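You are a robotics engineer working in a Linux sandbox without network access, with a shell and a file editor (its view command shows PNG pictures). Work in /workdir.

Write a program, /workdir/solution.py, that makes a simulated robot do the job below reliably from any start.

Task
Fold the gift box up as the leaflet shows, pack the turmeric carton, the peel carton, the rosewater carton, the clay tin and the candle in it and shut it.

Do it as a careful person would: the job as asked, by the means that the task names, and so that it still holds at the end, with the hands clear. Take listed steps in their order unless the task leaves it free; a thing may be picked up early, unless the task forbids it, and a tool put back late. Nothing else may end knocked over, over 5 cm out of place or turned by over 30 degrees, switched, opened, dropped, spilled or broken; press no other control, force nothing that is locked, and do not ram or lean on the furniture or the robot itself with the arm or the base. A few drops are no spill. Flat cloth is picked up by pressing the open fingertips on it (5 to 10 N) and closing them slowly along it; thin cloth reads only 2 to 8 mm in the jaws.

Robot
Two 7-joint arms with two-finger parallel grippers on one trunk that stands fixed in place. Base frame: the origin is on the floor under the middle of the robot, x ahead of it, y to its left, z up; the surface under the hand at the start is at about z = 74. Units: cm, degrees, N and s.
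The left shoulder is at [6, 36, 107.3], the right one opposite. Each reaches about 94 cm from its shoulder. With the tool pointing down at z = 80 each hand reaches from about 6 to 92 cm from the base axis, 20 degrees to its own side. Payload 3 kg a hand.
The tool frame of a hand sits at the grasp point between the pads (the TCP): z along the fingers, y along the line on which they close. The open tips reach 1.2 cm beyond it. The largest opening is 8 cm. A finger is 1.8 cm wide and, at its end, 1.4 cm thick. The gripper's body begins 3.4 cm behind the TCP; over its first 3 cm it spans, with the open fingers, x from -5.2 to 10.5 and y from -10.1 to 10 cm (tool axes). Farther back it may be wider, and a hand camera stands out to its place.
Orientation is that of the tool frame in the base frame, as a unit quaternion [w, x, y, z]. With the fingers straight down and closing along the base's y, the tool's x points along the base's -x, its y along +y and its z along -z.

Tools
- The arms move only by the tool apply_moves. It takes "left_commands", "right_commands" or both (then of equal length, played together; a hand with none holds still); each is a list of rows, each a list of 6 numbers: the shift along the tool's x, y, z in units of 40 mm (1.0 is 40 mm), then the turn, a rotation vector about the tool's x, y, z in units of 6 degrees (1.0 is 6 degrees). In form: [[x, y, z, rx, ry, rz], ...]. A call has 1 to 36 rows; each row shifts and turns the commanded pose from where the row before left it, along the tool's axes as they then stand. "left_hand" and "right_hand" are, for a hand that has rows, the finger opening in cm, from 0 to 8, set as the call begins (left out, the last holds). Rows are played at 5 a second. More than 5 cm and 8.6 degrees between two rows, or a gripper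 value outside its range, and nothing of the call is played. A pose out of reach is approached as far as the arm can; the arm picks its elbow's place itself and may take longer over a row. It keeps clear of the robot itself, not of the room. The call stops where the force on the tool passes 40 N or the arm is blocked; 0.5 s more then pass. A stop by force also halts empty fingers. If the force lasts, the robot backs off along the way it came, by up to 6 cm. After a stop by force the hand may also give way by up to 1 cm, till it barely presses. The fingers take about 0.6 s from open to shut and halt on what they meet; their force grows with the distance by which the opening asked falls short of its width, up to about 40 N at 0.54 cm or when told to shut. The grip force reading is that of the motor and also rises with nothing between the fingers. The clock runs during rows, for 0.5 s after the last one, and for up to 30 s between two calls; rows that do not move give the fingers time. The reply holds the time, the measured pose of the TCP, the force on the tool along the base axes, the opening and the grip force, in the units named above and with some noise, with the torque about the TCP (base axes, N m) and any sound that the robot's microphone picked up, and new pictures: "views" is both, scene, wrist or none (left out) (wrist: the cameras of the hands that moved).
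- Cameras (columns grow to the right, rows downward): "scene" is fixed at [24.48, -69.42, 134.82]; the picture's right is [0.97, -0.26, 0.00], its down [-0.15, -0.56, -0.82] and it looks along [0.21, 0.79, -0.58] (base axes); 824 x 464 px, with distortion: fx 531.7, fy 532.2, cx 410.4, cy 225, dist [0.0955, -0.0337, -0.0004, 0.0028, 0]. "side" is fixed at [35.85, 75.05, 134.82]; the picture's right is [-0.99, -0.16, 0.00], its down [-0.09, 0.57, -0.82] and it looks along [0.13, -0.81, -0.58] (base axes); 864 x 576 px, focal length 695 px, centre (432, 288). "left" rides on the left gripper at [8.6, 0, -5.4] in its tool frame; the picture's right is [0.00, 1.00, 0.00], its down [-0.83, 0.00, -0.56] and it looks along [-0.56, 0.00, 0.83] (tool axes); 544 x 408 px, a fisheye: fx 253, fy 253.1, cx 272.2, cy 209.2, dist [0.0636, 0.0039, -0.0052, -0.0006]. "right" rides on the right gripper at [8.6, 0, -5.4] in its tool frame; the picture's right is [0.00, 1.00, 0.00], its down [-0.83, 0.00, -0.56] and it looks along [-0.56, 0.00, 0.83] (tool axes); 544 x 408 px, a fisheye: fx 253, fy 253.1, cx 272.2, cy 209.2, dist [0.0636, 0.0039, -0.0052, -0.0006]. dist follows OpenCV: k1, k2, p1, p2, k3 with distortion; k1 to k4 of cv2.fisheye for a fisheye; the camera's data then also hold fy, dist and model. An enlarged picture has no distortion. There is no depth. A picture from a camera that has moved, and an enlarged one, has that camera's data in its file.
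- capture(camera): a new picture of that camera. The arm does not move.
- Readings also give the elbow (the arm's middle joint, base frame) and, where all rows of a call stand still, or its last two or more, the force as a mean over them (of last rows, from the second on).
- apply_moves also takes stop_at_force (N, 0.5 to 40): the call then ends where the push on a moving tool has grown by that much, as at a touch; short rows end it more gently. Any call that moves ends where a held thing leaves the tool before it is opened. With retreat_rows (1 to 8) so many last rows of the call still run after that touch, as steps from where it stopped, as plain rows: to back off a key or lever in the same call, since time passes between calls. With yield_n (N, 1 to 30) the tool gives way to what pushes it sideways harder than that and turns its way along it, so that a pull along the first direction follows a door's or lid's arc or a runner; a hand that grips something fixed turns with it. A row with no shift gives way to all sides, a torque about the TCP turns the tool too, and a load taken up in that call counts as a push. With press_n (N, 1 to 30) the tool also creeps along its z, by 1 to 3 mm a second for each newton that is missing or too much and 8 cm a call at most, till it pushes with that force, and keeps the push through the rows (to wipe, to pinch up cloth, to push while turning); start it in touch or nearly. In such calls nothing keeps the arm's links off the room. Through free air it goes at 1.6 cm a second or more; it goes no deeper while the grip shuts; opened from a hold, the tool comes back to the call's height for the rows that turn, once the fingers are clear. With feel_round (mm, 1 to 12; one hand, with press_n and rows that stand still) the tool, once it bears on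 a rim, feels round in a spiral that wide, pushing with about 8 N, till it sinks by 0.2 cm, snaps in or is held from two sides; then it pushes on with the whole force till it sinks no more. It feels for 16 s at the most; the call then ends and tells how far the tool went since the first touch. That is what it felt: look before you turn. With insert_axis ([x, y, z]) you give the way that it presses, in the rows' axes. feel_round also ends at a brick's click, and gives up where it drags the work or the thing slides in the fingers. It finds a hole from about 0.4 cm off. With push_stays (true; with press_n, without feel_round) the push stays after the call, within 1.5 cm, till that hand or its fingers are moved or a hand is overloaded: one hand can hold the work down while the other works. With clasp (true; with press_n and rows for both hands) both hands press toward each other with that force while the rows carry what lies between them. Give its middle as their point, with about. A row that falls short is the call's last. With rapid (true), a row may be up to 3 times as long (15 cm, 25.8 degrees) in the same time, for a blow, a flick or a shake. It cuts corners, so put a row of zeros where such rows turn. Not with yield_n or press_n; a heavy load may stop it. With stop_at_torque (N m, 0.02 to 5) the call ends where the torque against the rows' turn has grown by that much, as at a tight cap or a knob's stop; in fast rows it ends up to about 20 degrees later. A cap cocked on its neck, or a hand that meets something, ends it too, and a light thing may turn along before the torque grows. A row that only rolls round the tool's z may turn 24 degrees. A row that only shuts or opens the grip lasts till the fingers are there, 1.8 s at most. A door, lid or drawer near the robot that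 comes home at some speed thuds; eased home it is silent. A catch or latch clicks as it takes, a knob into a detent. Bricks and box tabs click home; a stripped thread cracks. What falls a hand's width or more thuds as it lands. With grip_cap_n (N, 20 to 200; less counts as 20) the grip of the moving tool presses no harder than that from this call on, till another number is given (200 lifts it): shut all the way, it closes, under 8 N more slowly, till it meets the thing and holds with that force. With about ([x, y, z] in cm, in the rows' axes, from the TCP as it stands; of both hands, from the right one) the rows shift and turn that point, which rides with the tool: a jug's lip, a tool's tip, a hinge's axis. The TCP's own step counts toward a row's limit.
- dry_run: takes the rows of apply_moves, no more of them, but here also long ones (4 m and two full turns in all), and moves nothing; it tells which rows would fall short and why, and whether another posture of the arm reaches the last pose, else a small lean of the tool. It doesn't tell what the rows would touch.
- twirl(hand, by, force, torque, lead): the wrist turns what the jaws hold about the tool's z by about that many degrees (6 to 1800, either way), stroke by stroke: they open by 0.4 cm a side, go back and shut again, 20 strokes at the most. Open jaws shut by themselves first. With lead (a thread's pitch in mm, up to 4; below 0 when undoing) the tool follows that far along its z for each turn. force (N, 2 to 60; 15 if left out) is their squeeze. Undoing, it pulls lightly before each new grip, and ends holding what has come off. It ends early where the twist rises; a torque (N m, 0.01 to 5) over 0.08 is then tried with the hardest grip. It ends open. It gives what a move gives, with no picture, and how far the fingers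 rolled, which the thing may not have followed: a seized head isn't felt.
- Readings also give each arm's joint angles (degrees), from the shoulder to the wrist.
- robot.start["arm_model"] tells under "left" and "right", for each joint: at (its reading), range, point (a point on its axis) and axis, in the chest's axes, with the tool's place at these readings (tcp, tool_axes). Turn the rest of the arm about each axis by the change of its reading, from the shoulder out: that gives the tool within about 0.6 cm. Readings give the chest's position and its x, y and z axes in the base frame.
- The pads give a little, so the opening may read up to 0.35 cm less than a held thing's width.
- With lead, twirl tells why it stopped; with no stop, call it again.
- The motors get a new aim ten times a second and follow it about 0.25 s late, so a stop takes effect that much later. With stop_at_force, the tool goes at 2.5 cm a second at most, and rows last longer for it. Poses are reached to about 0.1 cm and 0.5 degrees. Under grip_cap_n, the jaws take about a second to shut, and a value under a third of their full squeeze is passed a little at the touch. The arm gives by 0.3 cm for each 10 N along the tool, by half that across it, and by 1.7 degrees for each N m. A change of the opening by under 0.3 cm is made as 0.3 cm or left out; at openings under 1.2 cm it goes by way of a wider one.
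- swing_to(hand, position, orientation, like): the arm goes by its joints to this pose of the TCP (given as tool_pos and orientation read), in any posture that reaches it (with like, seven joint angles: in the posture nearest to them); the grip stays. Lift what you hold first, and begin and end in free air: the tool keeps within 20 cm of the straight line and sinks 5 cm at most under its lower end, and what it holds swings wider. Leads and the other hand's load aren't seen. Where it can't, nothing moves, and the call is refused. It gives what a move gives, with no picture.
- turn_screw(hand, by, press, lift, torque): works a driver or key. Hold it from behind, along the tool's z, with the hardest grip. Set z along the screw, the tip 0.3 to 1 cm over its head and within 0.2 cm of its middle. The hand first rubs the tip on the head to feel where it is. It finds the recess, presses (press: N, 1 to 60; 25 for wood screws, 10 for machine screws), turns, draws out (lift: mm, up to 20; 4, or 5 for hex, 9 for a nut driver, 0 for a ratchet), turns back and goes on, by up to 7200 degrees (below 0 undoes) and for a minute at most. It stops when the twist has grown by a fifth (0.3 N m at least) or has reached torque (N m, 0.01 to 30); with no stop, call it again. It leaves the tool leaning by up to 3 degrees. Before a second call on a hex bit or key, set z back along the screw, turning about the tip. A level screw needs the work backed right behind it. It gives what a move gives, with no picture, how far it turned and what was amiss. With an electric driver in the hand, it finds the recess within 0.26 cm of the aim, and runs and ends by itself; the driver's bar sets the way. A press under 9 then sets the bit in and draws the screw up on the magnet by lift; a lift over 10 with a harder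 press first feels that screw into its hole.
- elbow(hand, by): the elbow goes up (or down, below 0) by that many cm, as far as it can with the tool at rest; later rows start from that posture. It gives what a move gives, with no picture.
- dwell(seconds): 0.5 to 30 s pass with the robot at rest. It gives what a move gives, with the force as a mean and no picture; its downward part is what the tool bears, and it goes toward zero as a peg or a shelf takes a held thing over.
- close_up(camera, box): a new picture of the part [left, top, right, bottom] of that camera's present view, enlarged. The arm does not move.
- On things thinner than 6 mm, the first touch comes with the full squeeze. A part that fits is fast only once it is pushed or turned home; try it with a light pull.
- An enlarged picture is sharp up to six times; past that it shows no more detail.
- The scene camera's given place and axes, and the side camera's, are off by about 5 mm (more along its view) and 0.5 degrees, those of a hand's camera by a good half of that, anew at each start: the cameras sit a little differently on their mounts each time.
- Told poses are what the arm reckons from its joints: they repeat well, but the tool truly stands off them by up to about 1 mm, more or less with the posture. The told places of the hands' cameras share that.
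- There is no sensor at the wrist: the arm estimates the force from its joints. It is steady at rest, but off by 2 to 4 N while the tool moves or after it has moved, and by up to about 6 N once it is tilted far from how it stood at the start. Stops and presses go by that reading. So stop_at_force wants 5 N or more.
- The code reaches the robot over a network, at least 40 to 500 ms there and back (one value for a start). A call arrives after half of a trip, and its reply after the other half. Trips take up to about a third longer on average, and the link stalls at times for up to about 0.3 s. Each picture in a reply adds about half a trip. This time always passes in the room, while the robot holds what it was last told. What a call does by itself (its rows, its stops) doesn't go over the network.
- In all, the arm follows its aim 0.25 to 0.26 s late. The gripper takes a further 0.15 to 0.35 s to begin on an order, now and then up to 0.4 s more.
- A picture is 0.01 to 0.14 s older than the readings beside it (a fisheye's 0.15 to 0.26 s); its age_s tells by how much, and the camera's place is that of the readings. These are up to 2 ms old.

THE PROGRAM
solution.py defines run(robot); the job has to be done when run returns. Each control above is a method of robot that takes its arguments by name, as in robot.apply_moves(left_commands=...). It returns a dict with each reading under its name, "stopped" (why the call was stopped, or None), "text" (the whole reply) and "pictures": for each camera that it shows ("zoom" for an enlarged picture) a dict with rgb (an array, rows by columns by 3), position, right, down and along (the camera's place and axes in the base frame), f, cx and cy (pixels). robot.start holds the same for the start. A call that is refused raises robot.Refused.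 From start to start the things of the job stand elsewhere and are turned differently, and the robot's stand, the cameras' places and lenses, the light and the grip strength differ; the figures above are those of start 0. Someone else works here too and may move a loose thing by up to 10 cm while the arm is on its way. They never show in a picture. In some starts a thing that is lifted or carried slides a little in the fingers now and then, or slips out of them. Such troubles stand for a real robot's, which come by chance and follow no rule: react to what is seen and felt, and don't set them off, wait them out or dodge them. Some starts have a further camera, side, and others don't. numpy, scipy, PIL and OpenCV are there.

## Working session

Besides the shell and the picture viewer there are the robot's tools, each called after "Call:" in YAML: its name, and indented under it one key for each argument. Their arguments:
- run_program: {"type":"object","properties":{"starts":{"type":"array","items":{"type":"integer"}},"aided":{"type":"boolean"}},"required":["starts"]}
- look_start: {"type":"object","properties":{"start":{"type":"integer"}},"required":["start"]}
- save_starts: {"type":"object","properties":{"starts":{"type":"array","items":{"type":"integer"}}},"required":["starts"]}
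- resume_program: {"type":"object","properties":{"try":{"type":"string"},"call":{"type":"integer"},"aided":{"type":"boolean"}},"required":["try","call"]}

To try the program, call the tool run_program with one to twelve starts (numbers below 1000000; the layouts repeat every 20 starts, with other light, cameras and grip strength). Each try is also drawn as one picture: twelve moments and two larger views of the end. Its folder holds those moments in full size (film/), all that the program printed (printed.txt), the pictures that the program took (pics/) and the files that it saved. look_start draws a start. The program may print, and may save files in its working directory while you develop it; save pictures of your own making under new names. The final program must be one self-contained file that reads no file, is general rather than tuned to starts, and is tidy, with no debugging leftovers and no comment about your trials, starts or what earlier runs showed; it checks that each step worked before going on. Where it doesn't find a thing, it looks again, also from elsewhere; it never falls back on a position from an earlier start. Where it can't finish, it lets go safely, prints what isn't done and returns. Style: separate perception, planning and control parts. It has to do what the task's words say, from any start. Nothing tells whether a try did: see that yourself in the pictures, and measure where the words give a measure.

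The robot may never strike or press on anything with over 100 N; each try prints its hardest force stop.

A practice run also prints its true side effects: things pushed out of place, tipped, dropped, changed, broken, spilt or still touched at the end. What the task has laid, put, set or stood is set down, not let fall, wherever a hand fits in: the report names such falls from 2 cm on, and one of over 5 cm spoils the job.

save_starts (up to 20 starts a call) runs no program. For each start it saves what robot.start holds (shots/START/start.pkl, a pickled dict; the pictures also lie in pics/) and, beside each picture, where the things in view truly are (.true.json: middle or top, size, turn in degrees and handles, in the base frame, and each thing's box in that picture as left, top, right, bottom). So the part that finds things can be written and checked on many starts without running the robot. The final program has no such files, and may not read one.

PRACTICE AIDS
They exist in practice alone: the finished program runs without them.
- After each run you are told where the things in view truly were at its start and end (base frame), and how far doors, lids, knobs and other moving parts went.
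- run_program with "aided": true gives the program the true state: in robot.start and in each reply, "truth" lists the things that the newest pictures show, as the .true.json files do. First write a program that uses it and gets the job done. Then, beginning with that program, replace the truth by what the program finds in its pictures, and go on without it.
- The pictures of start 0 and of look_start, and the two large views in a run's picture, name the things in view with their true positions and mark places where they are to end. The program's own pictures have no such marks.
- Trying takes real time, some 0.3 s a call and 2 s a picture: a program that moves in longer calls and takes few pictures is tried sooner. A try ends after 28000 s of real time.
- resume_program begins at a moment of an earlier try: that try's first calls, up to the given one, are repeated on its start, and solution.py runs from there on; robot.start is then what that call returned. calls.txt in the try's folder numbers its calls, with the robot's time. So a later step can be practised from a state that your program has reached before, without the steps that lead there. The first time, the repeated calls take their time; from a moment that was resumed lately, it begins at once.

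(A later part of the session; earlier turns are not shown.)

```bash
cd /workdir && ls && wc -l src/*.py && cat src/a_head.py src/c_plan.py
```

```text
__pycache__
build.sh
dev
dv.sh
lg
log.sh
mk.sh
mont.py
pics
rect0.py
runs
shots
solution.py
src
src_056
start0
v
  151 src/a_head.py
  385 src/b_see.py
  380 src/c_plan.py
   97 src/d_arms.py
  548 src/e_job.py
 1561 total
"""Fold a die-cut gift box, pack five things into it and shut it.

Lengths are in cm, angles in degrees, forces in N. The box frame has its origin
on the table under the middle of the box's floor, u toward the lid, v to the
left of that and z up. A side s is +1 for the left and -1 for the right.
"""
import contextlib
import math
import re
from collections import namedtuple

import cv2
import numpy as np
from scipy import ndimage
from scipy.optimize import least_squares
from scipy.spatial.transform import Rotation

# ======================================================================= geometry

TABLE_Z = 74.0
HAND = {1: "left", -1: "right"}
U, V, UP = np.eye(3)


class Failed(Exception):
    """A step did not work."""


def sin(deg):
    return math.sin(math.radians(deg))


def cos(deg):
    return math.cos(math.radians(deg))


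def wrap(deg, period=360):
    return (deg + period / 2) % period - period / 2


def unit(vector):
    vector = np.asarray(vector, float)
    return vector / np.linalg.norm(vector)


def turn(axis, deg):
    """Rotation matrix about an axis."""
    return cv2.Rodrigues(unit(axis) * math.radians(deg))[0]


def rotation_vector(R):
    return np.degrees(Rotation.from_matrix(R).as_rotvec())


def axes(z, x):
    """Orientation with this z axis and the x axis nearest to x."""
    z = unit(z)
    x = unit(x - z * (x @ z))
    return np.column_stack([x, np.cross(z, x), z])


def lean(toward, deg):
    """Direction of fingers that point down while the wrist leans toward a side."""
    return -UP * cos(deg) - unit(toward) * sin(deg)


class Frame:
    """A place and heading on the table."""

    def __init__(self, x, y, heading, z=TABLE_Z):
        self.x, self.y, self.heading = x, y, wrap(heading)
        self.origin = np.array([x, y, z], float)
        self.R = turn(UP, heading)

    def world(self, points):
        return self.origin + np.asarray(points, float) @ self.R.T

    def local(self, points):
        return (np.asarray(points, float) - self.origin) @ self.R

    def offset(self, other):
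        """How far and by how many degrees another frame stands off this one."""
        return math.hypot(other.x - self.x, other.y - self.y), abs(wrap(other.heading - self.heading))

    def tool(self, point, fingers, closing, camera, spot=(0, 0, 1.2)):
        """Tool pose that puts a spot of the hand at a point of this frame.

        The fingers point along `fingers` and close along `closing`, the hand's
        camera stands on the side `camera`. The spot is measured from the TCP
        toward the camera, along `closing` and along the fingers.
        """
        z = unit(fingers)
        y = unit(closing - z * (closing @ z))
        x = np.cross(y, z)
        if x @ camera < 0:
            x = -x
        tcp = np.asarray(point, float) - spot[0] * x - spot[1] * y - spot[2] * z
        return self.world(tcp), axes(self.R @ z, self.R @ x)


# The blank. Each panel: name, parent, a point of its crease, the direction in
# which it lies from the crease when flat, and its outline (u, v) when flat.
CARD = 0.3
HALF_U, HALF_V = 7.4, 8.15
SIDE_HEIGHT, EAR_U = 4.82, 7.06
BACK_HEIGHT, LID_LENGTH, FLAP_LENGTH = 4.8, 13.78, 4.0
WING_V, WING_WIDTH = 7.7, 4.05


def both_sides(half):
    return half + [(u, -v) for u, v in reversed(half)]


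def side_panels(s):
    def on_side(outline):
        return [(u, s * v) for u, v in outline]

    name = HAND[s]
    return [
        (f"{name} side", "floor", (0, s * HALF_V), s * V,
         on_side([(-7.06, 8.15), (7.06, 8.15), (7.06, 12.97), (-7.06, 12.97)])),
        (f"{name} front ear", f"{name} side", (-EAR_U, 0), -U,
         on_side([(-7.06, 8.5), (-7.06, 12.77), (-11.0, 12.77), (-13.06, 11.77), (-13.06, 8.5)])),
        (f"{name} back ear", f"{name} side", (EAR_U, 0), U,
         on_side([(7.06, 8.5), (7.06, 12.77), (10.55, 12.77), (12.58, 11.77), (12.58, 8.5)])),
        (f"{name} wing", "lid", (0, s * WING_V), s * V,
         on_side([(12.7, 7.7), (13.2, 8.8), (14.0, 9.7), (15.1, 10.55), (17.2, 11.75), (23.8, 11.75), (25.3, 7.7)])),
    ]


PANELS = [
    ("floor", None, None, None, both_sides([(-7.4, 8.15), (7.4, 8.15)])),
    ("front wall", "floor", (-7.4, 0), -U, both_sides([(-12.26, 8.2), (-7.4, 8.2)])),
    ("wall top", "front wall", (-12.26, 0), -U, both_sides([(-12.85, 7.9), (-12.26, 7.9)])),
    ("inner wall", "wall top", (-12.85, 0), -U,
     both_sides([(-17.45, 2.8), (-17.77, 3.1), (-17.77, 6.0), (-17.45, 6.3), (-17.45, 7.6), (-12.85, 7.9)])),
    ("back wall", "floor", (7.4, 0), U, both_sides([(7.4, 8.2), (12.2, 8.2)])),
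    ("lid", "back wall", (12.2, 0), U, both_sides([(12.2, 7.8), (25.98, 7.8)])),
    ("flap", "lid", (25.98, 0), U, both_sides([(25.98, 7.3), (30.0, 6.1)])),
] + side_panels(1) + side_panels(-1)

# The things to pack, in their order. A slot is the place (u, v) in the box and
# the heading there of the thing's long side; the fingers close across that.
Thing = namedtuple("Thing", "name length width height round hue saturation slot")
THINGS = [
    Thing("turmeric carton", 5.4, 3.6, 1.8, False, (12, 34.5), (0.45, 1), (-2.75, 3.05, 0)),
    Thing("peel carton", 5.0, 3.4, 1.8, False, (72, 140), (0.2, 1), (3.3, 3.05, 0)),
    Thing("rosewater carton", 6.2, 2.4, 1.8, False, (315, 368), (0.14, 0.62), (0.6, -3.0, 90)),
    Thing("clay tin", 4.2, 4.2, 1.7, True, (0, 360), (0, 0.17), (-3.35, -2.9, 0)),
    Thing("candle", 3.7, 3.7, 1.6, True, (250, 305), (0.25, 1), (4.3, -2.9, 0)),
]


# ======================================================================= planning
# A pose is a pair of TCP position and orientation matrix; a path is a list of poses.

BASE = Frame(0, 0, 0)
FOLDING_PLACE = Frame(40, -1.5, -6)  # both hands reach all round the flat blank
LID_PLACE = Frame(35, -1, -6)  # the far end of the lid is within reach
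CLOSING_PLACE = Frame(45, 2, -18)  # the left hand can brace while the right one shuts
ELBOWS_OUT = 65  # keeps the forearms apart while both hands work on the box
CRAMPED = 31  # nearer than this to its shoulder, a hand reaches the table only with the elbow out
GRIP_HEIGHT = 0.65  # of the fingertips above a thing's foot, so that the palm clears the walls


def shifted(pose, shift):
    return pose[0] + shift, pose[1]


def backed_off(pose, distance):
    return shifted(pose, -distance * pose[1][:, 2])


def turned(pose, about, axis, deg):
    R = turn(axis, deg)
    return about + R @ (pose[0] - about), R @ pose[1]


def between(a, b, step):
    """Evenly spaced points from a (left out) to b."""
    a, b = np.array(a, float), np.array(b, float)
    return list(np.linspace(a, b, max(1, math.ceil(np.linalg.norm(b - a) / step)) + 1)[1:])


def hand_boxes(opening):
    """The hand as boxes (x, y, z from and to) in the tool frame."""
    half = opening / 2
    return np.array([
        [-1.9, 1.9, -10.1, 10.1, -8, -3.4], [-4.2, 4.2, -10.1, 10.1, -15, -8], [-5, 5, -5, 5, -30, -15],
        [-5.2, -1.9, -1.6, 1.6, -8.2, -4.6], [7.6, 11, -1.3, 1.3, -8.4, -5], [2, 8, -0.5, 0.5, -9.8, -6.8],
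        [-0.9, 0.9, half, half + 1.4, -0.6, 1.2], [-0.9, 0.9, -half - 1.4, -half, -0.6, 1.2],
        [-1.1, 1.1, half, half + 2.6, -3.4, -0.6], [-1.1, 1.1, -half - 2.6, -half, -3.4, -0.6]])


def clearance(pose, boxes, points):
    """Least distance between boxes that ride on the tool and points."""
    local = (points - pose[0]) @ pose[1]
    gaps = np.maximum(np.maximum(boxes[:, ::2] - local[:, None], local[:, None] - boxes[:, 1::2]), 0)
    return math.sqrt((gaps**2).sum(2).min(initial=1e4))


def wrist_heading(s, R):
    """Where the hand's camera stands: 0 toward the robot, 90 outward, 180 away from it."""
    x = Rotation.align_vectors([-UP], [R[:, 2]])[0].apply(R[:, 0])
    return wrap(math.degrees(math.atan2(s * x[1], -x[0])) - 90) + 90


def camera_side(s, heading):
    return np.array([-cos(heading), s * sin(heading), 0])


def blend(s, first, last, share):
    """Orientation between two others, turning the way that the wrist can."""
    heading = wrist_heading(s, first) * (1 - share) + wrist_heading(s, last) * share
    fingers = first[:, 2] * (1 - share) + last[:, 2] * share
    return Rotation.align_vectors([unit(fingers)], [-UP])[0].as_matrix() @ axes(-UP, camera_side(s, heading))


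def route(s, start, goal, boxes, obstacles, lowest=9):
    """Path that goes up, across at the least height that clears the obstacles, and down."""
    twist = abs(wrist_heading(s, start[1]) - wrist_heading(s, goal[1]))
    count = max(1, math.ceil(twist / 8), math.ceil(np.linalg.norm(goal[0][:2] - start[0][:2]) / 4))
    shares = np.linspace(0, 1, count + 1)
    orientations = [start[1]] + [blend(s, start[1], goal[1], share) for share in shares[1:-1]] + [goal[1]]
    for height in np.arange(lowest, 30, 2.5):
        ends = [np.array([*pose[0][:2], max(pose[0][2], TABLE_Z + height)]) for pose in (start, goal)]
        across = [(ends[0] + (ends[1] - ends[0]) * share, R) for share, R in zip(shares, orientations)]
        if all(clearance(pose, boxes, obstacles) > 1.0 for pose in across):
            break
    return across + [goal]


def posture(swivel, heading):
    """Rough joint angles of an arm whose elbow is swung outward by an angle, for a heading of its wrist."""
    if swivel == 0:
        return [22, -10, 0, 147, 0, 45, 20 - heading]
    return [-80, swivel, 105, 148, -swivel, 20 + 0.65 * swivel, 18 + 0.9 * swivel - heading]


def viewpoint(s, x, y, height, heading=90, tilt=0):
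    """Pose from which a hand's camera looks down and toward the fingers' side."""
    camera = camera_side(s, heading)
    return BASE.tool((x, y, height), lean(camera, tilt), np.cross(camera, UP), camera, (0, 0, 0))


def box_viewpoint(box, s, u=4):
    x, y, _ = box.world((u, 0, 0))
    return viewpoint(s, x, y + s * 16, 23, tilt=12)


# ---- moving the blank and the things


def blank_way(box, goal, most=180, gain=1.0):
    """Frames that take the flat blank toward a goal, turning it about its middle by at most so much."""
    middle, twist = np.array([6.0, 0, 0]), wrap(goal.heading - box.heading)
    shift = goal.world(middle) - box.world(middle) - (2 * U if abs(twist) > most else 0)
    twist = np.clip(twist, -most, most)
    shares = np.linspace(0, gain, math.ceil(max(abs(twist) / 6, np.linalg.norm(shift) / 2)) + 2)
    return [Frame(*(box.world(middle) + shift * share - turn(UP, box.heading + twist * share) @ middle)[:2],
                  box.heading + twist * share) for share in shares]


def drag_paths(way, depth=0.1):
    """The shut fingers of both hands press on the blank, 26 cm apart, and take it along a way."""
    heading = way[0].heading + wrap(way[-1].heading - way[0].heading) / 2
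    spots = {s: (4.5 - 2 * cos(heading) + math.copysign(13, s * sin(heading)), 0, CARD - depth) for s in HAND}
    return {s: [BASE.tool(BASE.local(frame.world(spots[s])), lean(s * V, 12), U, s * V) for frame in way] for s in HAND}


def drag_standby(s, pose):
    """Above a pose of the drag and on the hand's own side, so that the hands don't pass each other closely."""
    return shifted(pose, 7 * UP + s * V * max(0, 11 - s * pose[0][1]))


def work_area(blank, box):
    """Points of the table that the blank and the hands will need."""
    def patch(frame, us, vs):
        return frame.world([(u, v, 0) for u in np.arange(*us) for v in np.arange(*vs)])

    swept = [frame.world(blank.flat) for frame in blank_way(box, FOLDING_PLACE)]
    return np.vstack(swept + [patch(FOLDING_PLACE, (-20, 32), (-15, 15.5)), patch(LID_PLACE, (-9, 34), (-13, 13.5)),
                              patch(CLOSING_PLACE, (-9, 6), (-10, 10.5)), patch(CLOSING_PLACE, (6, 28), (-16, 16.5))])


def parking_place(thing, place, bare, work_distance, others):
    """The nearest roomy spot of bare table outside the work area, on the thing's own side."""
    x, y = Eyes.GRID[..., 0], Eyes.GRID[..., 1]
    edge = ndimage.distance_transform_edt(bare | (Eyes.distances(thing_corners(thing, place)) < 2.5))
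    neighbour = Eyes.distances(others)
    allowed = (x >= 28) & (x <= 62) & (shoulder_distance(x, y) > CRAMPED + 2) & (y * side_of(place) > -4)
    radius = thing.width / 2 if thing.round else math.hypot(thing.length, thing.width) / 2
    for room in (1, 0.8, 0.6):
        fit = allowed & (work_distance >= radius + 1.5 + room) & (edge >= 4.5 * room) & (neighbour >= 7.5 * room)
        if fit.any():
            cell = np.argmin(np.where(fit, np.hypot(x - place.x, y - place.y), np.inf))
            return Frame(x.flat[cell], y.flat[cell], place.heading)
    raise Failed(f"there is no free place for the {thing.name}")


def side_of(place):
    return 1 if place.y > 0 else -1


def shoulder_distance(x, y):
    return np.hypot(x - 6, np.abs(y) - 36)


def grip_poses(place, headings):
    """Poses that close the fingers across these headings of a frame, with the camera on either side."""
    return [place.tool((0, 0, GRIP_HEIGHT), -UP, turn(UP, heading) @ V, way * turn(UP, heading) @ U)
            for heading in headings for way in (1, -1)]


def best_grip(s, thing, place, obstacles, parking=False):
    """The roomiest way to take a thing: its pose, the width gripped and the room that the hand has.

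    For parking, which is done with the elbow out, a carton may also be taken by its ends.
    """
    choices = [(pose, thing.width) for pose in grip_poses(place, range(0, 180, 15) if thing.round else [0])]
    if parking and not thing.round:
        choices += [(pose, thing.length) for pose in grip_poses(place, [90])]
    rated = []
    for pose, width in choices:
        twist = wrist_heading(s, pose[1]) - (110 if parking else 50)
        room = clearance(pose, hand_boxes(width + 1.4), obstacles)
        if -91 < twist < 150:
            rated.append((min(room, 1.5) - abs(twist) / 300 - 0.2 * (width - thing.width), pose, width, room))
    return max(rated, key=lambda entry: entry[0])[1:]


def slot_of(box, thing):
    u, v, heading = thing.slot
    return Frame(*box.world((u, v, 0))[:2], box.heading + heading, TABLE_Z + CARD)


def slot_grip(s, slot):
    """The hand's pose at a slot, with its camera away from the lid."""
    return min(grip_poses(slot, [0]), key=lambda pose: abs(wrist_heading(s, pose[1]) - 45))


# ---- folding


def finger_press(box, s, u, v, depth):
    """One finger of the open hand, leaning outward, presses on the flat card."""
    return box.tool((u, v, CARD - depth), lean(s * V, 15) - U * sin(5.5), -U, s * V, (0.9, -5.35, 1.2))


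def fist_press(box, s, u, v, depth):
    """The shut fingers press on the flat card."""
    return box.tool((u, v, CARD - depth), lean(s * V, 10), U, s * V)


class Flap:
    """A side or a wing: a panel that lies flat, with its crease along u, and is folded inward."""

    OPENING = 6.5

    def __init__(self, box, s, u, v, width):
        self.box, self.out, self.width = box, s * V, width
        self.crease = np.array([u, s * v, 0.0])

    def pad(self, reach, z, angle=0):
        """The pad of the outer finger at a distance from the crease."""
        tilt = math.degrees(0.33 / self.OPENING) + 8 * max(0, angle - 28) / 26
        return self.box.tool(self.crease + self.out * reach + UP * z, lean(self.out, tilt), self.out, -U,
                             (0, self.OPENING / 2, 1.2))

    def approach(self):
        """Down to the table beside the free edge, and in against that edge."""
        beside = self.width + 0.5
        return ([self.pad(beside, z) for z in (0.7, 0.3, 0.1, -0.05)]
                + [self.pad(*spot) for spot in between((beside, -0.05), (self.width - 0.3, -0.05), 0.13)])

    def stroke(self, top):
        """The pad drags the edge up by friction."""
        return [self.pad((self.width - np.interp(a, [0, 6, 25, 55], [0.3, 0.6, 0.6, 0.4])) * cos(a),
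                         (self.width - 0.25) * sin(a), a) for a in np.arange(2, top + 0.1, 2)]

    def release(self, top):
        """Level off the edge, so that it isn't dragged down again."""
        z, beside = (self.width - 0.25) * sin(top), self.width + 0.6
        spots = between(((self.width - 0.7) * cos(top), z), (beside, z), 0.5) + [(beside, z)] * 2
        return [self.pad(*spot) for spot in spots]

    def knuckle(self, reach, z):
        """The inner face of the shut fingers at a distance from the crease."""
        return self.box.tool(self.crease + self.out * reach + UP * z, lean(self.out, 10), U, self.out, (-0.9, 0, 1.2))

    def pushed_to(self, angle):
        radius = self.width - 1.15
        return self.knuckle(radius * cos(angle) + 0.15 * sin(angle),
                            0.15 + radius * sin(angle) - 0.15 * cos(angle) + 0.3 * np.clip((angle - 150) / 30, 0, 1))

    def scoop(self):
        """Under the lifted edge and up to the upright."""
        return [self.knuckle(self.width * cos(a) + 0.15 * sin(a) - 0.25, max(0.6, self.width * sin(a) - 0.9))
                for a in np.arange(20, 75, 7)]


def ear_pose(box, s, end, angle, wall=84, height=2.5):
    """The fingers astride an ear (end -1: front, +1: back) of a side that stands at the angle wall."""
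    rise, inward = s * V * cos(wall) + UP * sin(wall), -s * V * sin(wall) + UP * cos(wall)
    along, across = end * U * cos(angle) + inward * sin(angle), inward * cos(angle) - end * U * sin(angle)
    point = np.array([end * EAR_U, s * HALF_V, CARD / 2]) + rise * height + along * (4.5 if end < 0 else 4.1)
    return box.tool(point, -rise, across, -along)


def side_grip(box, s, angle, height):
    """The fingers astride a side, near its back end."""
    rise, inward = s * V * cos(angle) + UP * sin(angle), -s * V * sin(angle) + UP * cos(angle)
    return box.tool(np.array([4.3, s * HALF_V, CARD / 2]) + rise * height, -rise * cos(20) - U * sin(20), inward, U)


def front_grip(box, s, height):
    """The fingers astride the finished front wall."""
    return box.tool((-7.1, s * 1.0, height), lean(s * V, 18), U, s * V)


class FrontWall:
    """Poses for rolling the front wall over the ears; x and z count from its crease."""

    OPENING = 4.2

    def __init__(self, box, s):
        self.box, self.s = box, s

    @staticmethod
    def along(angle):
        return np.array([-cos(angle), sin(angle)])

    def contact(self, wall, bend, tilt):
        """Where a leaning fingertip bears on the inner wall, which stands at bend to the front wall."""
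        angle = wall + bend
        knee = 4.86 * self.along(wall) + 0.15 * self.along(angle - 90)
        if angle < 90 - tilt:
            return knee + 5.5 * self.along(angle) - 1.3 * self.along(90 - tilt)
        return knee + 4.2 * self.along(angle) + (0, np.interp(angle, [160, 180], [0, 0.35]))

    def pose(self, x, z, tilt, along):
        return self.box.tool((x - HALF_U, self.s * 4.0, CARD / 2 + z), lean(-U, tilt), U, self.s * V, (0, along, 1.2))

    def pad(self, x, z):
        """The trailing pad of the open hand, as a ramp under the free edge."""
        return self.pose(x + 0.1, z, 24, -4)

    def lift(self, wall):
        return self.pad(*self.contact(wall, 0, 24))

    def push(self, x, z, opening=OPENING):
        """The back of the leading finger at a point."""
        return self.pose(x, z, 15, opening / 2 + 1.35)

    def roll(self, wall, bend, gap=0):
        return self.push(*(self.contact(wall, bend, 15) + gap * self.along(max(0, wall + bend - 90))))

    def clamp(self, z, opening, tilt=0):
        """The pad of the trailing finger on the wall's outside."""
        return self.pose(-0.15, z, tilt, -opening / 2)


class Lid:
    """Poses on the chain of back wall, lid and flap, whose creases stand at back, lid and flap degrees."""

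    def __init__(self, box, s, v):
        self.box, self.s, self.v = box, s, s * v

    @staticmethod
    def along(angle):
        return np.array([cos(angle), sin(angle)])

    @staticmethod
    def outward(angle):
        return np.array([sin(angle), -cos(angle)])

    def creases(self, back, lid):
        """Where the lid's and the flap's creases lie, as (u, z)."""
        first = np.array([HALF_U, CARD / 2]) + BACK_HEIGHT * self.along(back)
        return first, first + LID_LENGTH * self.along(back + lid)

    def rear_pad(self, point, tilt):
        """The tip of the open hand's far pad at (u, z), the wrist leaning toward the lid's side."""
        return self.box.tool((point[0], self.v, point[1]), lean(U, tilt), U, self.s * V, (0, 4, 1.2))

    def behind(self, edge, tilt, depth):
        """The far pad reaches this deep past an edge."""
        return self.rear_pad(edge - depth * np.array([sin(tilt), cos(tilt)]), tilt)

    def lift_by_flap(self, back, lid):
        angle = back + lid
        tilt = np.interp(angle, [10, 58, 85, 102], [16, 32, 25, 0])
        crease = self.creases(back, lid)[1] + 0.15 * self.outward(angle)
        if angle < 90 - tilt:
            return self.behind(crease + 3.92 * self.along(angle), tilt, np.interp(angle, [5, 58], [1.9, 1.1]))
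        return self.rear_pad(crease + np.interp(angle, [58, 100], [2.8, 1.5]) * self.along(angle), tilt)

    def flap_grip(self, back, lid, flap, opening=0.0):
        """The fingers astride the flap; while they are open, the far pad bears on it."""
        angle = back + lid + flap
        point = self.creases(back, lid)[1] + 1.5 * self.along(angle) - max(0, opening / 2 - 0.15) * self.outward(angle)
        down = lean(U, 90 - angle)
        return self.box.tool((point[0], self.v, point[1]), down * cos(15) - self.s * V * sin(15),
                             np.cross(down, V), self.s * V)

    def on_lid(self, back, lid, radius, tilt):
        angle = back + lid
        return self.rear_pad(self.creases(back, lid)[0] + radius * self.along(angle) + 0.15 * self.outward(angle), tilt)

    def swing(self, back, lid):
        """The far pad pushes the lid over from behind."""
        angle = back + lid
        tilt = np.interp(angle, [95, 125, 150], [22, 10, 0])
        if angle < 90 - tilt:
            return self.behind(self.creases(back, lid)[1] + 0.15 * self.outward(angle), tilt, 1.3)
        return self.on_lid(back, lid, np.interp(angle, [68, 100, 125], [12.48, 11.5, 9.5]), tilt)

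    def tuck(self, back, angle, flap):
        """The far pad holds the lid at an angle to the table while the near one bends the flap in."""
        first, second = self.creases(back, angle - back)
        near = second + 2.3 * self.along(angle + flap) + 0.15 * self.outward(angle + flap)
        face = first + 0.15 * self.outward(angle)
        depth = (near - face) @ self.outward(angle)
        far = face + ((near - face) @ self.along(angle) - math.sqrt(64 - depth**2)) * self.along(angle)
        return self.rear_pad(far, math.degrees(math.asin((near[1] - far[1]) / 8)))


def brace_pose(box, s, depth):
    """One finger, leaning well outward, presses on the top edge of a side."""
    return box.tool((-4.5, s * 8.3, 5.0 - depth), lean(s * V, 28) + U * sin(12), U * cos(5) - s * V * sin(5), s * V,
                    (-0.5, 4, 1.2))
```

```bash
cd /workdir && cat src/d_arms.py
```

```text
# ======================================================================== control


class Arms:
    """Plays paths on the two arms and keeps their readings."""

    def __init__(self, robot):
        self.robot, self.reading = robot, robot.start
        self.aim = {s: self.pose(s) for s in HAND}
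        self.loaded = False

    def pose(self, s):
        w, x, y, z = self.reading[HAND[s] + "_orientation"]
        return np.array(self.reading[HAND[s] + "_tool_pos"], float), Rotation.from_quat([x, y, z, w]).as_matrix()

    def opening(self, s):
        return self.reading[HAND[s] + "_opening"]

    def give(self, s):
        """How far the tool has given way from its aim."""
        return self.pose(s)[0] - self.aim[s][0]

    def divide(self, paths, step, twist):
        """Cut the hands' paths into equally many rows that are no longer than step and twist."""
        rows = {s: [self.aim[s]] for s in paths}
        for k in range(max(map(len, paths.values()))):
            legs = {}
            for s, path in paths.items():
                (start, first), (end, last) = rows[s][-1], path[min(k, len(path) - 1)]
                legs[s] = start, end - start, first, rotation_vector(first.T @ last)
            count = max(math.ceil(max(np.linalg.norm(shift) / step, np.linalg.norm(spin) / twist, 1) - 1e-6)
                        for _, shift, _, spin in legs.values())
            for s, (start, shift, first, spin) in legs.items():
                rows[s] += [(start + shift * share, first @ cv2.Rodrigues(np.radians(spin * share))[0])
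                            for share in np.arange(1, count + 1) / count]
        return {s: poses[1:] for s, poses in rows.items()}

    def play(self, poses, **options):
        """Send one call; returns what went wrong in it, if anything."""
        for s in poses:
            rows = zip([self.aim[s]] + poses[s], poses[s])
            options[HAND[s] + "_commands"] = [
                [*((b[0] - a[0]) @ a[1] / 4).tolist(), *(rotation_vector(a[1].T @ b[1]) / 6).tolist()] for a, b in rows]
            self.aim[s] = poses[s][-1]
        self.reading = self.robot.apply_moves(**options)
        trouble = self.reading["stopped"]
        for s in HAND:
            short = re.search(HAND[s] + " hand out of reach.*", self.reading["text"])
            if short or self.reading["stopped"]:
                self.aim[s] = self.pose(s)
                trouble = trouble or short[0]
        return trouble

    def move_both(self, paths, openings=(), step=3.0, twist=7.0, rest=0, feeling=False, **options):
        """Play paths together. A stop is a failure, unless feeling for it; then it is returned."""
        poses = {s: rows + [rows[-1]] * rest for s, rows in self.divide(paths, step, twist).items()}
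        fingers = {HAND[s] + "_hand": float(np.clip(opening, 0, 8)) for s, opening in dict(openings).items()}
        while any(poses.values()):
            held = {s: [self.aim[s]] for s in HAND}
            trouble = self.play({s: rows[:36] for s, rows in poses.items()}, **fingers, **options)
            if trouble and "left the tool" in trouble and not self.loaded:  # card that slides between the fingers
                row = int(re.search(r"row (\d+)", trouble)[1]) if "row" in trouble else 1
                poses = self.divide({**held, **{s: rows[row - 1:] for s, rows in poses.items()}}, step, twist)
            elif trouble and not feeling:
                raise Failed(f"a move was cut short ({trouble})")
            elif trouble:
                return trouble
            else:
                poses = {s: rows[36:] for s, rows in poses.items()}
            fingers = {}
        return None

    def move(self, s, path, opening=None, **options):
        return self.move_both({s: path}, {} if opening is None else {s: opening}, **options)

    def grip(self, s, force=200):
        """Shut the fingers where they are; returns the width of what they hold."""
        self.move(s, [self.aim[s]], 0, rest=6, grip_cap_n=force)
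        return self.opening(s)

    def swivel(self, s, angle):
        """Swing the elbow outward by an angle from the upright; the hand must be in free air."""
        position, R = self.aim[s]
        like, joints = posture(angle, wrist_heading(s, R)), self.reading[HAND[s] + "_joint angles"]
        if abs(joints[2] - like[2]) < 25 and (angle == 0 or abs(joints[1] - like[1]) < 6):
            return
        if position[2] < TABLE_Z + 21:
            position = np.array([*position[:2], TABLE_Z + 23])
            self.move(s, [(position, R)])
        with contextlib.suppress(self.robot.Refused):
            self.reading = self.robot.swing_to(hand=HAND[s], position=position.tolist(), like=like,
                                               orientation=np.roll(Rotation.from_matrix(R).as_quat(), 1).tolist())

    def wait(self, seconds):
        self.reading = self.robot.dwell(seconds=seconds)
```

```bash
cd /workdir && sed -n 1,420p src/e_job.py
```

```text
class Job:
    """The steps of the task. Each looks at its result and raises Failed if it didn't work."""

    def __init__(self, robot):
        self.robot = robot
        self.arms, self.eyes = Arms(robot), Eyes(robot)
        self.packed = []

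    # ---- getting about and looking

    def travel(self, goals, openings=(), lowest=9, load=None, rest=1):
        """Bring hands to poses by way of free air; load is the thing that the hand carries."""
        arms, obstacles, paths = self.arms, self.eyes.obstacles(load), {}
        for s, goal in goals.items():
            boxes = hand_boxes(max(arms.opening(s), dict(openings).get(s, 0)))
            if load:
                boxes = np.vstack([boxes, [-3.1, 3.1, -3.1, 3.1, 0, 1.2 + GRIP_HEIGHT]])
            paths[s] = route(s, arms.aim[s], goal, boxes, obstacles, lowest)
        arms.move_both(paths, openings, step=2.5 if load else 4.2, twist=8.3, rest=rest)
        for s, goal in goals.items():
            if np.linalg.norm(arms.give(s)) > 0.15:
                arms.aim[s] = arms.pose(s)
                arms.move(s, [goal], rest=2)
                if np.linalg.norm(arms.give(s)) > 0.3:
                    raise Failed(f"the {HAND[s]} hand did not reach its place")

    def reach(self, s, goal, opening=None, **options):
        self.travel({s: goal}, {} if opening is None else {s: opening}, **options)

    def views_from(self, goals):
        self.travel(goals, dict.fromkeys(goals, 8), rest=2)
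        return [self.eyes.view(s) for s in goals]

    def spread_elbows(self):
        for s in HAND:
            self.arms.swivel(s, ELBOWS_OUT)

    def look_at_box(self, shapes=({},), u=4):
        """Lift both hands and measure the box, from a second place if need be."""
        try:
            self.eyes.follow_box(self.views_from({s: box_viewpoint(self.eyes.box, s, u) for s in HAND}), shapes)
        except Failed:
            self.eyes.follow_box(self.views_from({s: viewpoint(s, 44, s * 22, 32) for s in HAND}), shapes)
        return self.eyes.state

    def check_box_stayed(self, s):
        if not self.eyes.box_stayed(self.eyes.view(s)):
            raise Failed("the box has been moved")

    def let_go(self):
        """Open the fingers a little and draw both hands back from whatever they touch."""
        arms = self.arms
        for s in HAND:
            pose = arms.pose(s)
            if pose[0][2] < TABLE_Z + 20:
                arms.move(s, [pose] * 4 + [backed_off(pose, 5)], min(8, arms.opening(s) + 1.5), step=1, feeling=True)

    def persist(self, action, done, look, what, tries=4):
        """Repeat an action and look at its result until that is as wanted."""
        reason = "it did not take"
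        for _ in range(tries):
            if done():
                return
            try:
                action()
            except Failed as failure:
                reason = str(failure)
                self.let_go()
            look()
        if not done():
            raise Failed(f"{what}: {reason}")

    # ---- getting ready

    def survey(self):
        """Find the blank, the things and the bare table, and calibrate the cameras on the blank."""
        eyes, views = self.eyes, []
        rounds = [[(45, 26, 30, 90), (36, 20, 22, 10), (54, 20, 22, 170), (43, 14, 25, 90)],
                  [(34, 32, 26, 60), (56, 32, 26, 120)], [(45, 22, 38, 90)]]
        for places in rounds:
            for x, y, height, heading in places:
                views += self.views_from({s: viewpoint(s, x, s * y, height, heading) for s in HAND})
            if not eyes.find_blank(views):
                missing = ["flat blank"]
                continue
            missing = [thing.name for thing in THINGS if not eyes.find_thing(views, thing)]
            if not missing:
                eyes.map_table(views)
                return
        raise Failed("not found: " + ", ".join(missing))

    def make_room(self, margin):
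        """Set aside each thing that lies where the box or the hands will be."""
        eyes = self.eyes
        distance = Eyes.distances(work_area(eyes.blank, eyes.box))
        for thing in THINGS:
            def out_of_the_way():
                return distance[Eyes.distances(thing_corners(thing, eyes.things[thing])) == 0].min() > margin

            self.persist(lambda: self.set_aside(thing), out_of_the_way, lambda: None,
                         f"setting the {thing.name} aside", 7)

    def place_blank(self):
        """Slide the flat blank to where the hands reach all round it."""
        arms, eyes = self.arms, self.eyes

        def in_place():
            shift, twist = eyes.box.offset(FOLDING_PLACE)
            return shift < 1.0 and twist < 2.5

        def slide():
            self.spread_elbows()
            paths = drag_paths(blank_way(eyes.box, FOLDING_PLACE, 50, 1.3))  # the card lags behind the fingers
            self.travel({s: drag_standby(s, paths[s][0]) for s in HAND}, dict.fromkeys(HAND, 0))
            self.travel({s: shifted(paths[s][0], 3 * UP) for s in HAND}, lowest=5, rest=2)
            self.check_box_stayed(1)
            arms.move_both({s: [shifted(paths[s][0], UP), paths[s][0]] for s in HAND}, step=0.5, rest=1)
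            arms.move_both(paths, step=0.5)
            arms.move_both({s: [shifted(paths[s][-1], 2 * UP)] for s in HAND}, step=0.7)
            eyes.expect(blank_way(eyes.box, FOLDING_PLACE, 50)[-1])
            self.travel({s: drag_standby(s, paths[s][-1]) for s in HAND}, lowest=5)

        def look():
            self.look_at_box()
            self.make_room(0)

        self.make_room(1)
        self.persist(slide, in_place, look, "placing the blank", 10)

    def clear_hand(self, s):
        pose = viewpoint(s, 44, s * 27, 23, tilt=10)
        if np.linalg.norm(self.arms.aim[s][0] - pose[0]) > 1:
            self.reach(s, pose)

    # ---- handling the things

    def search(self, thing):
        """Find a thing again: around its last place first, then all over the table."""
        last = self.eyes.things[thing]
        s = side_of(last)
        self.clear_hand(-s)
        rounds = [{s: viewpoint(s, np.clip(last.x, 34, 58), last.y + s * 3, 22)}]
        rounds += [{side: viewpoint(side, x, side * y, 28) for side in HAND} for x, y in ((45, 15), (34, 28), (56, 28))]
        for goals in rounds:
            if self.eyes.find_thing(self.views_from(goals), thing):
                return
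        raise Failed(f"the {thing.name} was not found again")

    def pick(self, thing, parking=False):
        """Grip a thing where it lies. Returns the side and the width held, or None if it wasn't there."""
        arms, eyes = self.arms, self.eyes
        place = eyes.things[thing]
        s = side_of(place)
        self.clear_hand(-s)
        arms.swivel(s, ELBOWS_OUT + 10 if parking else 0)
        grip, width, _ = best_grip(s, thing, place, eyes.obstacles(thing), parking)
        self.reach(s, shifted(grip, 4 * UP), 8, rest=2)
        if not eyes.find_thing([eyes.view(s)], thing):
            self.search(thing)
            return None
        shift, twist = place.offset(eyes.things[thing])
        if shift > 1.5 or not thing.round and abs(wrap(twist, 180)) > 20:
            return None
        poses = grip_poses(eyes.things[thing], range(0, 180, 5) if thing.round else [0, 90])
        grip = max(poses, key=lambda pose: pose[1][:, 0] @ grip[1][:, 0])
        arms.move(s, [shifted(grip, 2 * UP)], width + 1.4, step=0.8, rest=1)
        if arms.move(s, [grip], step=0.5, feeling=True, stop_at_force=7) or abs(arms.grip(s, 20) - width) > 0.55:
            self.let_go()
            self.search(thing)
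            return None
        return s, width

    def carry(self, s, thing, width, goals):
        """Carry the gripped thing through poses. Returns whether it is still held; if not, it is sought."""
        arms = self.arms
        arms.loaded = True
        try:
            if arms.aim[s][0][2] < TABLE_Z + 3:
                arms.move(s, [shifted(arms.aim[s], 2.6 * UP)], step=1)
            for goal in goals:
                self.reach(s, goal, lowest=4.4, load=thing)
        except Failed:
            if arms.opening(s) > width - 0.8:
                raise
        finally:
            arms.loaded = False
        if arms.opening(s) > width - 0.8:
            return True
        self.eyes.things[thing] = Frame(*arms.aim[s][0][:2], 0)
        self.search(thing)
        return False

    def set_down(self, s, thing, width, grip, target):
        """Lower the gripped thing till it stands, let go of it and see where it lies."""
        arms, eyes = self.arms, self.eyes
        arms.move(s, [shifted(grip, -0.15 * UP)], step=0.4, rest=1, feeling=True, stop_at_force=6)
        pose = arms.aim[s]
        arms.move(s, [pose] * 4 + [shifted(pose, 2.5 * UP), shifted(pose, 6.5 * UP)], width + 0.6, step=1.3)
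        eyes.things[thing] = target
        self.reach(s, shifted(grip, 9 * UP), 8, rest=2)
        if not eyes.find_thing([eyes.view(s)], thing):
            self.search(thing)

    def set_aside(self, thing):
        """One attempt to take a thing to a roomy spot outside the work area."""
        eyes = self.eyes
        others = np.vstack([thing_corners(*entry) for entry in eyes.things.items() if entry[0] != thing])
        distance = Eyes.distances(work_area(eyes.blank, eyes.box))
        target = parking_place(thing, eyes.things[thing], eyes.bare, distance, others)
        held = self.pick(thing, parking=True)
        if held:
            s, width = held
            grip = shifted(self.arms.aim[s], target.origin - eyes.things[thing].origin)
            if self.carry(s, thing, width, [shifted(grip, 2.6 * UP)]):
                self.set_down(s, thing, width, grip, target)

    def put_in(self, thing):
        """One attempt to take a thing to its slot; it stays low till it is beside the box."""
        eyes = self.eyes
        place = eyes.things[thing]
        room = best_grip(side_of(place), thing, place, eyes.obstacles(thing))[2]
        if not eyes.in_box(place) and (room < 0.1 or shoulder_distance(place.x, place.y) < CRAMPED):
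            return self.set_aside(thing)
        held = self.pick(thing)
        if not held:
            return None
        s, width = held
        grip = slot_grip(s, slot_of(eyes.box, thing))
        beside = np.array([*eyes.box.world((-1, s * 19, 0))[:2], grip[0][2] + 2.6]), grip[1]
        if not self.carry(s, thing, width, [beside] if abs(eyes.box.local(place.origin)[1]) > 10 else []):
            return None
        view = eyes.view(-s)
        if not eyes.box_stayed(view):
            eyes.follow_box([view])
        slot = slot_of(eyes.box, thing)
        grip = slot_grip(s, slot)
        if self.carry(s, thing, width, [shifted(grip, 5.9 * UP)]):
            self.set_down(s, thing, width, grip, slot)
        return None

    # ---- folding

    def hold_down(self, s, pose_at, opening, depth):
        """Press the card on the table with a hand, once a look has shown it still in place."""
        self.reach(s, pose_at(-2.5), opening, rest=2)
        self.check_box_stayed(s)
        self.arms.move(s, [pose_at(0), pose_at(depth)], step=0.5, rest=1)

    def lift_edge(self, s, flap):
        """Work a flat panel's edge up from the table in strokes of the pad."""
        arms = self.arms
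        self.reach(s, flap.pad(flap.width + 0.5, 2), Flap.OPENING)
        for top in (16, 28, 54):
            arms.move(s, flap.approach(), step=0.6, rest=1)
            arms.move(s, flap.stroke(top))
            arms.move(s, flap.release(top))

    def push_over(self, s, flap, angle, top, seconds):
        """Push a panel that stands at an angle over to top, and hold it there for its crease to set."""
        arms = self.arms
        if angle < 60:
            self.reach(s, flap.knuckle(flap.width + 0.9, 2.5), 0, lowest=5)
            arms.move(s, [flap.knuckle(flap.width + 0.7, 0.6)] + flap.scoop(), step=0.6)
        else:
            self.reach(s, flap.knuckle(flap.width * cos(min(angle, 85)) + 1.5, flap.width - 1.2), 0)
        arms.move(s, [flap.pushed_to(a) for a in np.linspace(80, top, math.ceil((top - 80) / 6) + 1)], step=0.6)
        if seconds:
            arms.wait(seconds)
        arms.move(s, [flap.pushed_to(a) for a in np.arange(top, 80, -14)] + [flap.knuckle(2.2, 5.5)], step=1.2)

    def fold_flap(self, s, crease, u, v, width, hold_v, top, least):
        """Fold a side or a wing up, bending it far past the upright so that it springs back to there."""
        eyes = self.eyes

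        def fold():
            nonlocal top
            box, angle = eyes.box, eyes.state[crease]
            flap = Flap(box, s, u, v, width)
            self.spread_elbows()
            self.hold_down(-s, lambda depth: finger_press(box, -s, u - 0.8, -s * hold_v, depth), 8, 1.0)
            if angle < 18:
                self.lift_edge(s, flap)
            elif angle > 60:
                top = min(top + 10, 178)
            self.push_over(s, flap, angle, top, 6)
            eyes.state[crease] = 90

        def look():
            ears = [panel[0] for panel in PANELS if panel[1] == crease]  # the table bends them back
            self.look_at_box([{crease: angle, **dict.fromkeys(ears, -25 if angle > 80 else 0)}
                              for angle in (91, 70, 45, 22, 0)], 0.5 * u + 2)

        self.persist(fold, lambda: eyes.state[crease] > least, look, f"folding the {crease}")

    def fold_sides(self):
        for s in HAND:
            self.fold_flap(s, f"{HAND[s]} side", 0, HALF_V, SIDE_HEIGHT, 4.2, 155, 84)

    def fold_ear(self, s, end):
        arms, box = self.arms, self.eyes.box
        crease = f"{HAND[s]} {'front' if end < 0 else 'back'} ear"
        first = self.eyes.state[crease]
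        self.reach(s, ear_pose(box, s, end, first, 88, 6.2), 5)
        arms.move(s, [ear_pose(box, s, end, first, 88)], step=1.3)
        angles = [first] * 2 + list(np.linspace(first, 152, math.ceil((152 - first) / 8.3) + 1))
        arms.move(s, [ear_pose(box, s, end, angle) for angle in angles], 0.6, twist=8.5)
        arms.wait(4)
        arms.move(s, [ear_pose(box, s, end, angle) for angle in np.linspace(144, 89, 8)], twist=8.5)
        held = arms.grip(s, 20) > 0.15
        arms.move(s, [ear_pose(box, s, end, 89, 90)], twist=3)
        arms.move(s, [ear_pose(box, s, end, 89, 90)] * 4 + [ear_pose(box, s, end, 89, 90, 7)], 2.5, step=1.5)
        if not held:
            raise Failed(f"the {crease} was not between the fingers")
        self.eyes.state[crease] = 89

    def fold_ears(self):
        eyes = self.eyes
        for s in HAND:
            ears = {1: f"{HAND[s]} back ear", -1: f"{HAND[s]} front ear"}

            def fold():
                self.spread_elbows()
                self.hold_down(-s, lambda depth: fist_press(eyes.box, -s, 22, -s * 9.3, depth), 0, 0.6)
                for end, crease in ears.items():
                    if eyes.state[crease] < 70:
                        self.fold_ear(s, end)

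            def look():
                self.look_at_box([{f"{HAND[s]} side": 90, ears[1]: back, ears[-1]: front}
                                  for back, front in ((89, 89), (89, -20), (-20, 89), (-20, -20))])

            self.persist(fold, lambda: all(eyes.state[crease] > 70 for crease in ears.values()), look,
                         f"folding the {HAND[s]} ears")

    def take_left_side(self):
        arms, box, side = self.arms, self.eyes.box, np.clip(self.eyes.state["left side"], 75, 92)
        self.reach(1, side_grip(box, 1, side, 6.8), 4, rest=2)
        self.check_box_stayed(1)
        arms.move(1, [side_grip(box, 1, side, 2.4)], step=1.4)
        arms.move(1, [side_grip(box, 1, side, 2.4)] + [side_grip(box, 1, 89, 2.4)] * 3, 1.2)
        if arms.grip(1) < 0.15:
            raise Failed("the left side was not between the fingers")
        arms.move(1, [side_grip(box, 1, 89, 1.9)], step=0.3)

    def raise_front_wall(self):
        """The left hand tips the box, so that the right one gets under the wall's edge and lifts it."""
        arms, box = self.arms, self.eyes.box
        wall, angle = FrontWall(box, -1), self.eyes.state["front wall"]
        self.spread_elbows()
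        self.take_left_side()
        held = arms.aim[1]

        def tipped(deg):
            return turned(held, box.world((HALF_U, 0, 0)), box.R @ V, deg)

        arms.move(1, [tipped(max(0, 8 - 0.4 * angle))], twist=2)
        self.reach(-1, wall.pad(-11.8, 2.5), 8)
        arms.move(-1, [wall.pad(-11.3, 0.7), wall.pad(-9.7, 0.7)], step=0.5)
        arms.move_both({-1: [wall.lift(14), wall.lift(17)], 1: [tipped(2), held]}, step=0.3, twist=1.5)
        arms.move(-1, [wall.lift(a) for a in range(20, 91, 5)], step=0.7)
        arms.move(-1, [wall.lift(a) for a in range(80, 49, -10)] + [wall.pad(-10, 7), wall.pad(-10, 11)], step=1.5)
        self.eyes.state["front wall"] = 45
        self.release(1)

    def roll_front_wall(self):
        """The left hand holds a side while the right one rolls the wall over the ears and locks its tabs."""
        arms, state = self.arms, self.eyes.state
        wall = FrontWall(self.eyes.box, -1)
        angle, bend = state["front wall"], min(state["wall top"] + state["inner wall"], 90)
        self.spread_elbows()
        self.take_left_side()
        self.reach(-1, wall.roll(angle, bend, 1.8), wall.OPENING)
        arms.move(-1, [wall.roll(a, bend) for a in np.linspace(angle, 90, 9)], step=0.7)
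        arms.move(-1, [wall.roll(90, b) for b in np.linspace(bend, 90, 10)], step=0.4)
        arms.move(-1, [wall.push(4.2, 4.6)], step=0.3)
        arms.move(-1, [wall.push(4.1, 4.6, 3)] * 5, 3, step=0.3)
        self.release(1)
        self.clear_hand(1)
        arms.move(-1, [wall.clamp(3, 3, 8), wall.clamp(1.9, 3)], step=0.3, twist=2)
        arms.move(-1, [wall.clamp(1.9, 2.3)] * 4 + [wall.clamp(0.8, 2.3)], 2.3, step=0.4)
        arms.move(-1, [wall.clamp(0.8, 1.0)] * 8, 0, step=0.3, grip_cap_n=200)
        width = arms.opening(-1)
        self.release(-1)
        if not 0.7 < width < 1.1:
            raise Failed("the tabs did not go into their slots")

    def release(self, s):
        """Let go of a wall and draw the fingers off it."""
        pose = self.arms.pose(s)
        self.arms.move(s, [pose] * 4 + [backed_off(pose, 5.5)], self.arms.opening(s) + 2.5, step=1.6)

    def fold_front(self):
        eyes = self.eyes

        def look(*shapes):
            self.look_at_box([dict(zip(("front wall", "wall top", "inner wall"), shape)) for shape in shapes], 0)

        self.persist(self.raise_front_wall, lambda: eyes.state["front wall"] > 25,
                     lambda: look((45, 0, 0), (20, 0, 0), (0, 0, 0), (30, 25, 0)), "raising the front wall")
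        self.persist(self.roll_front_wall, lambda: eyes.state["front wall"] > 80,
                     lambda: look((90, 82, 98), (50, 45, 45), (50, 45, 0), (45, 0, 0)), "locking the front wall")

    def take_front_wall(self, s, height):
        box = self.eyes.box
        self.reach(s, front_grip(box, s, 7), 4, rest=2)
        self.check_box_stayed(s)
        self.arms.move(s, [front_grip(box, s, height)], step=1.5)
        if not 0.7 < self.arms.grip(s) < 1.3:
            raise Failed("the front wall was not between the fingers")

    def move_tray(self, goal):
        """Slide the box to a frame by its front wall."""
        arms, eyes = self.arms, self.eyes

        def in_place():
            shift, twist = eyes.box.offset(goal)
            return shift < 1.2 and twist < 3
```

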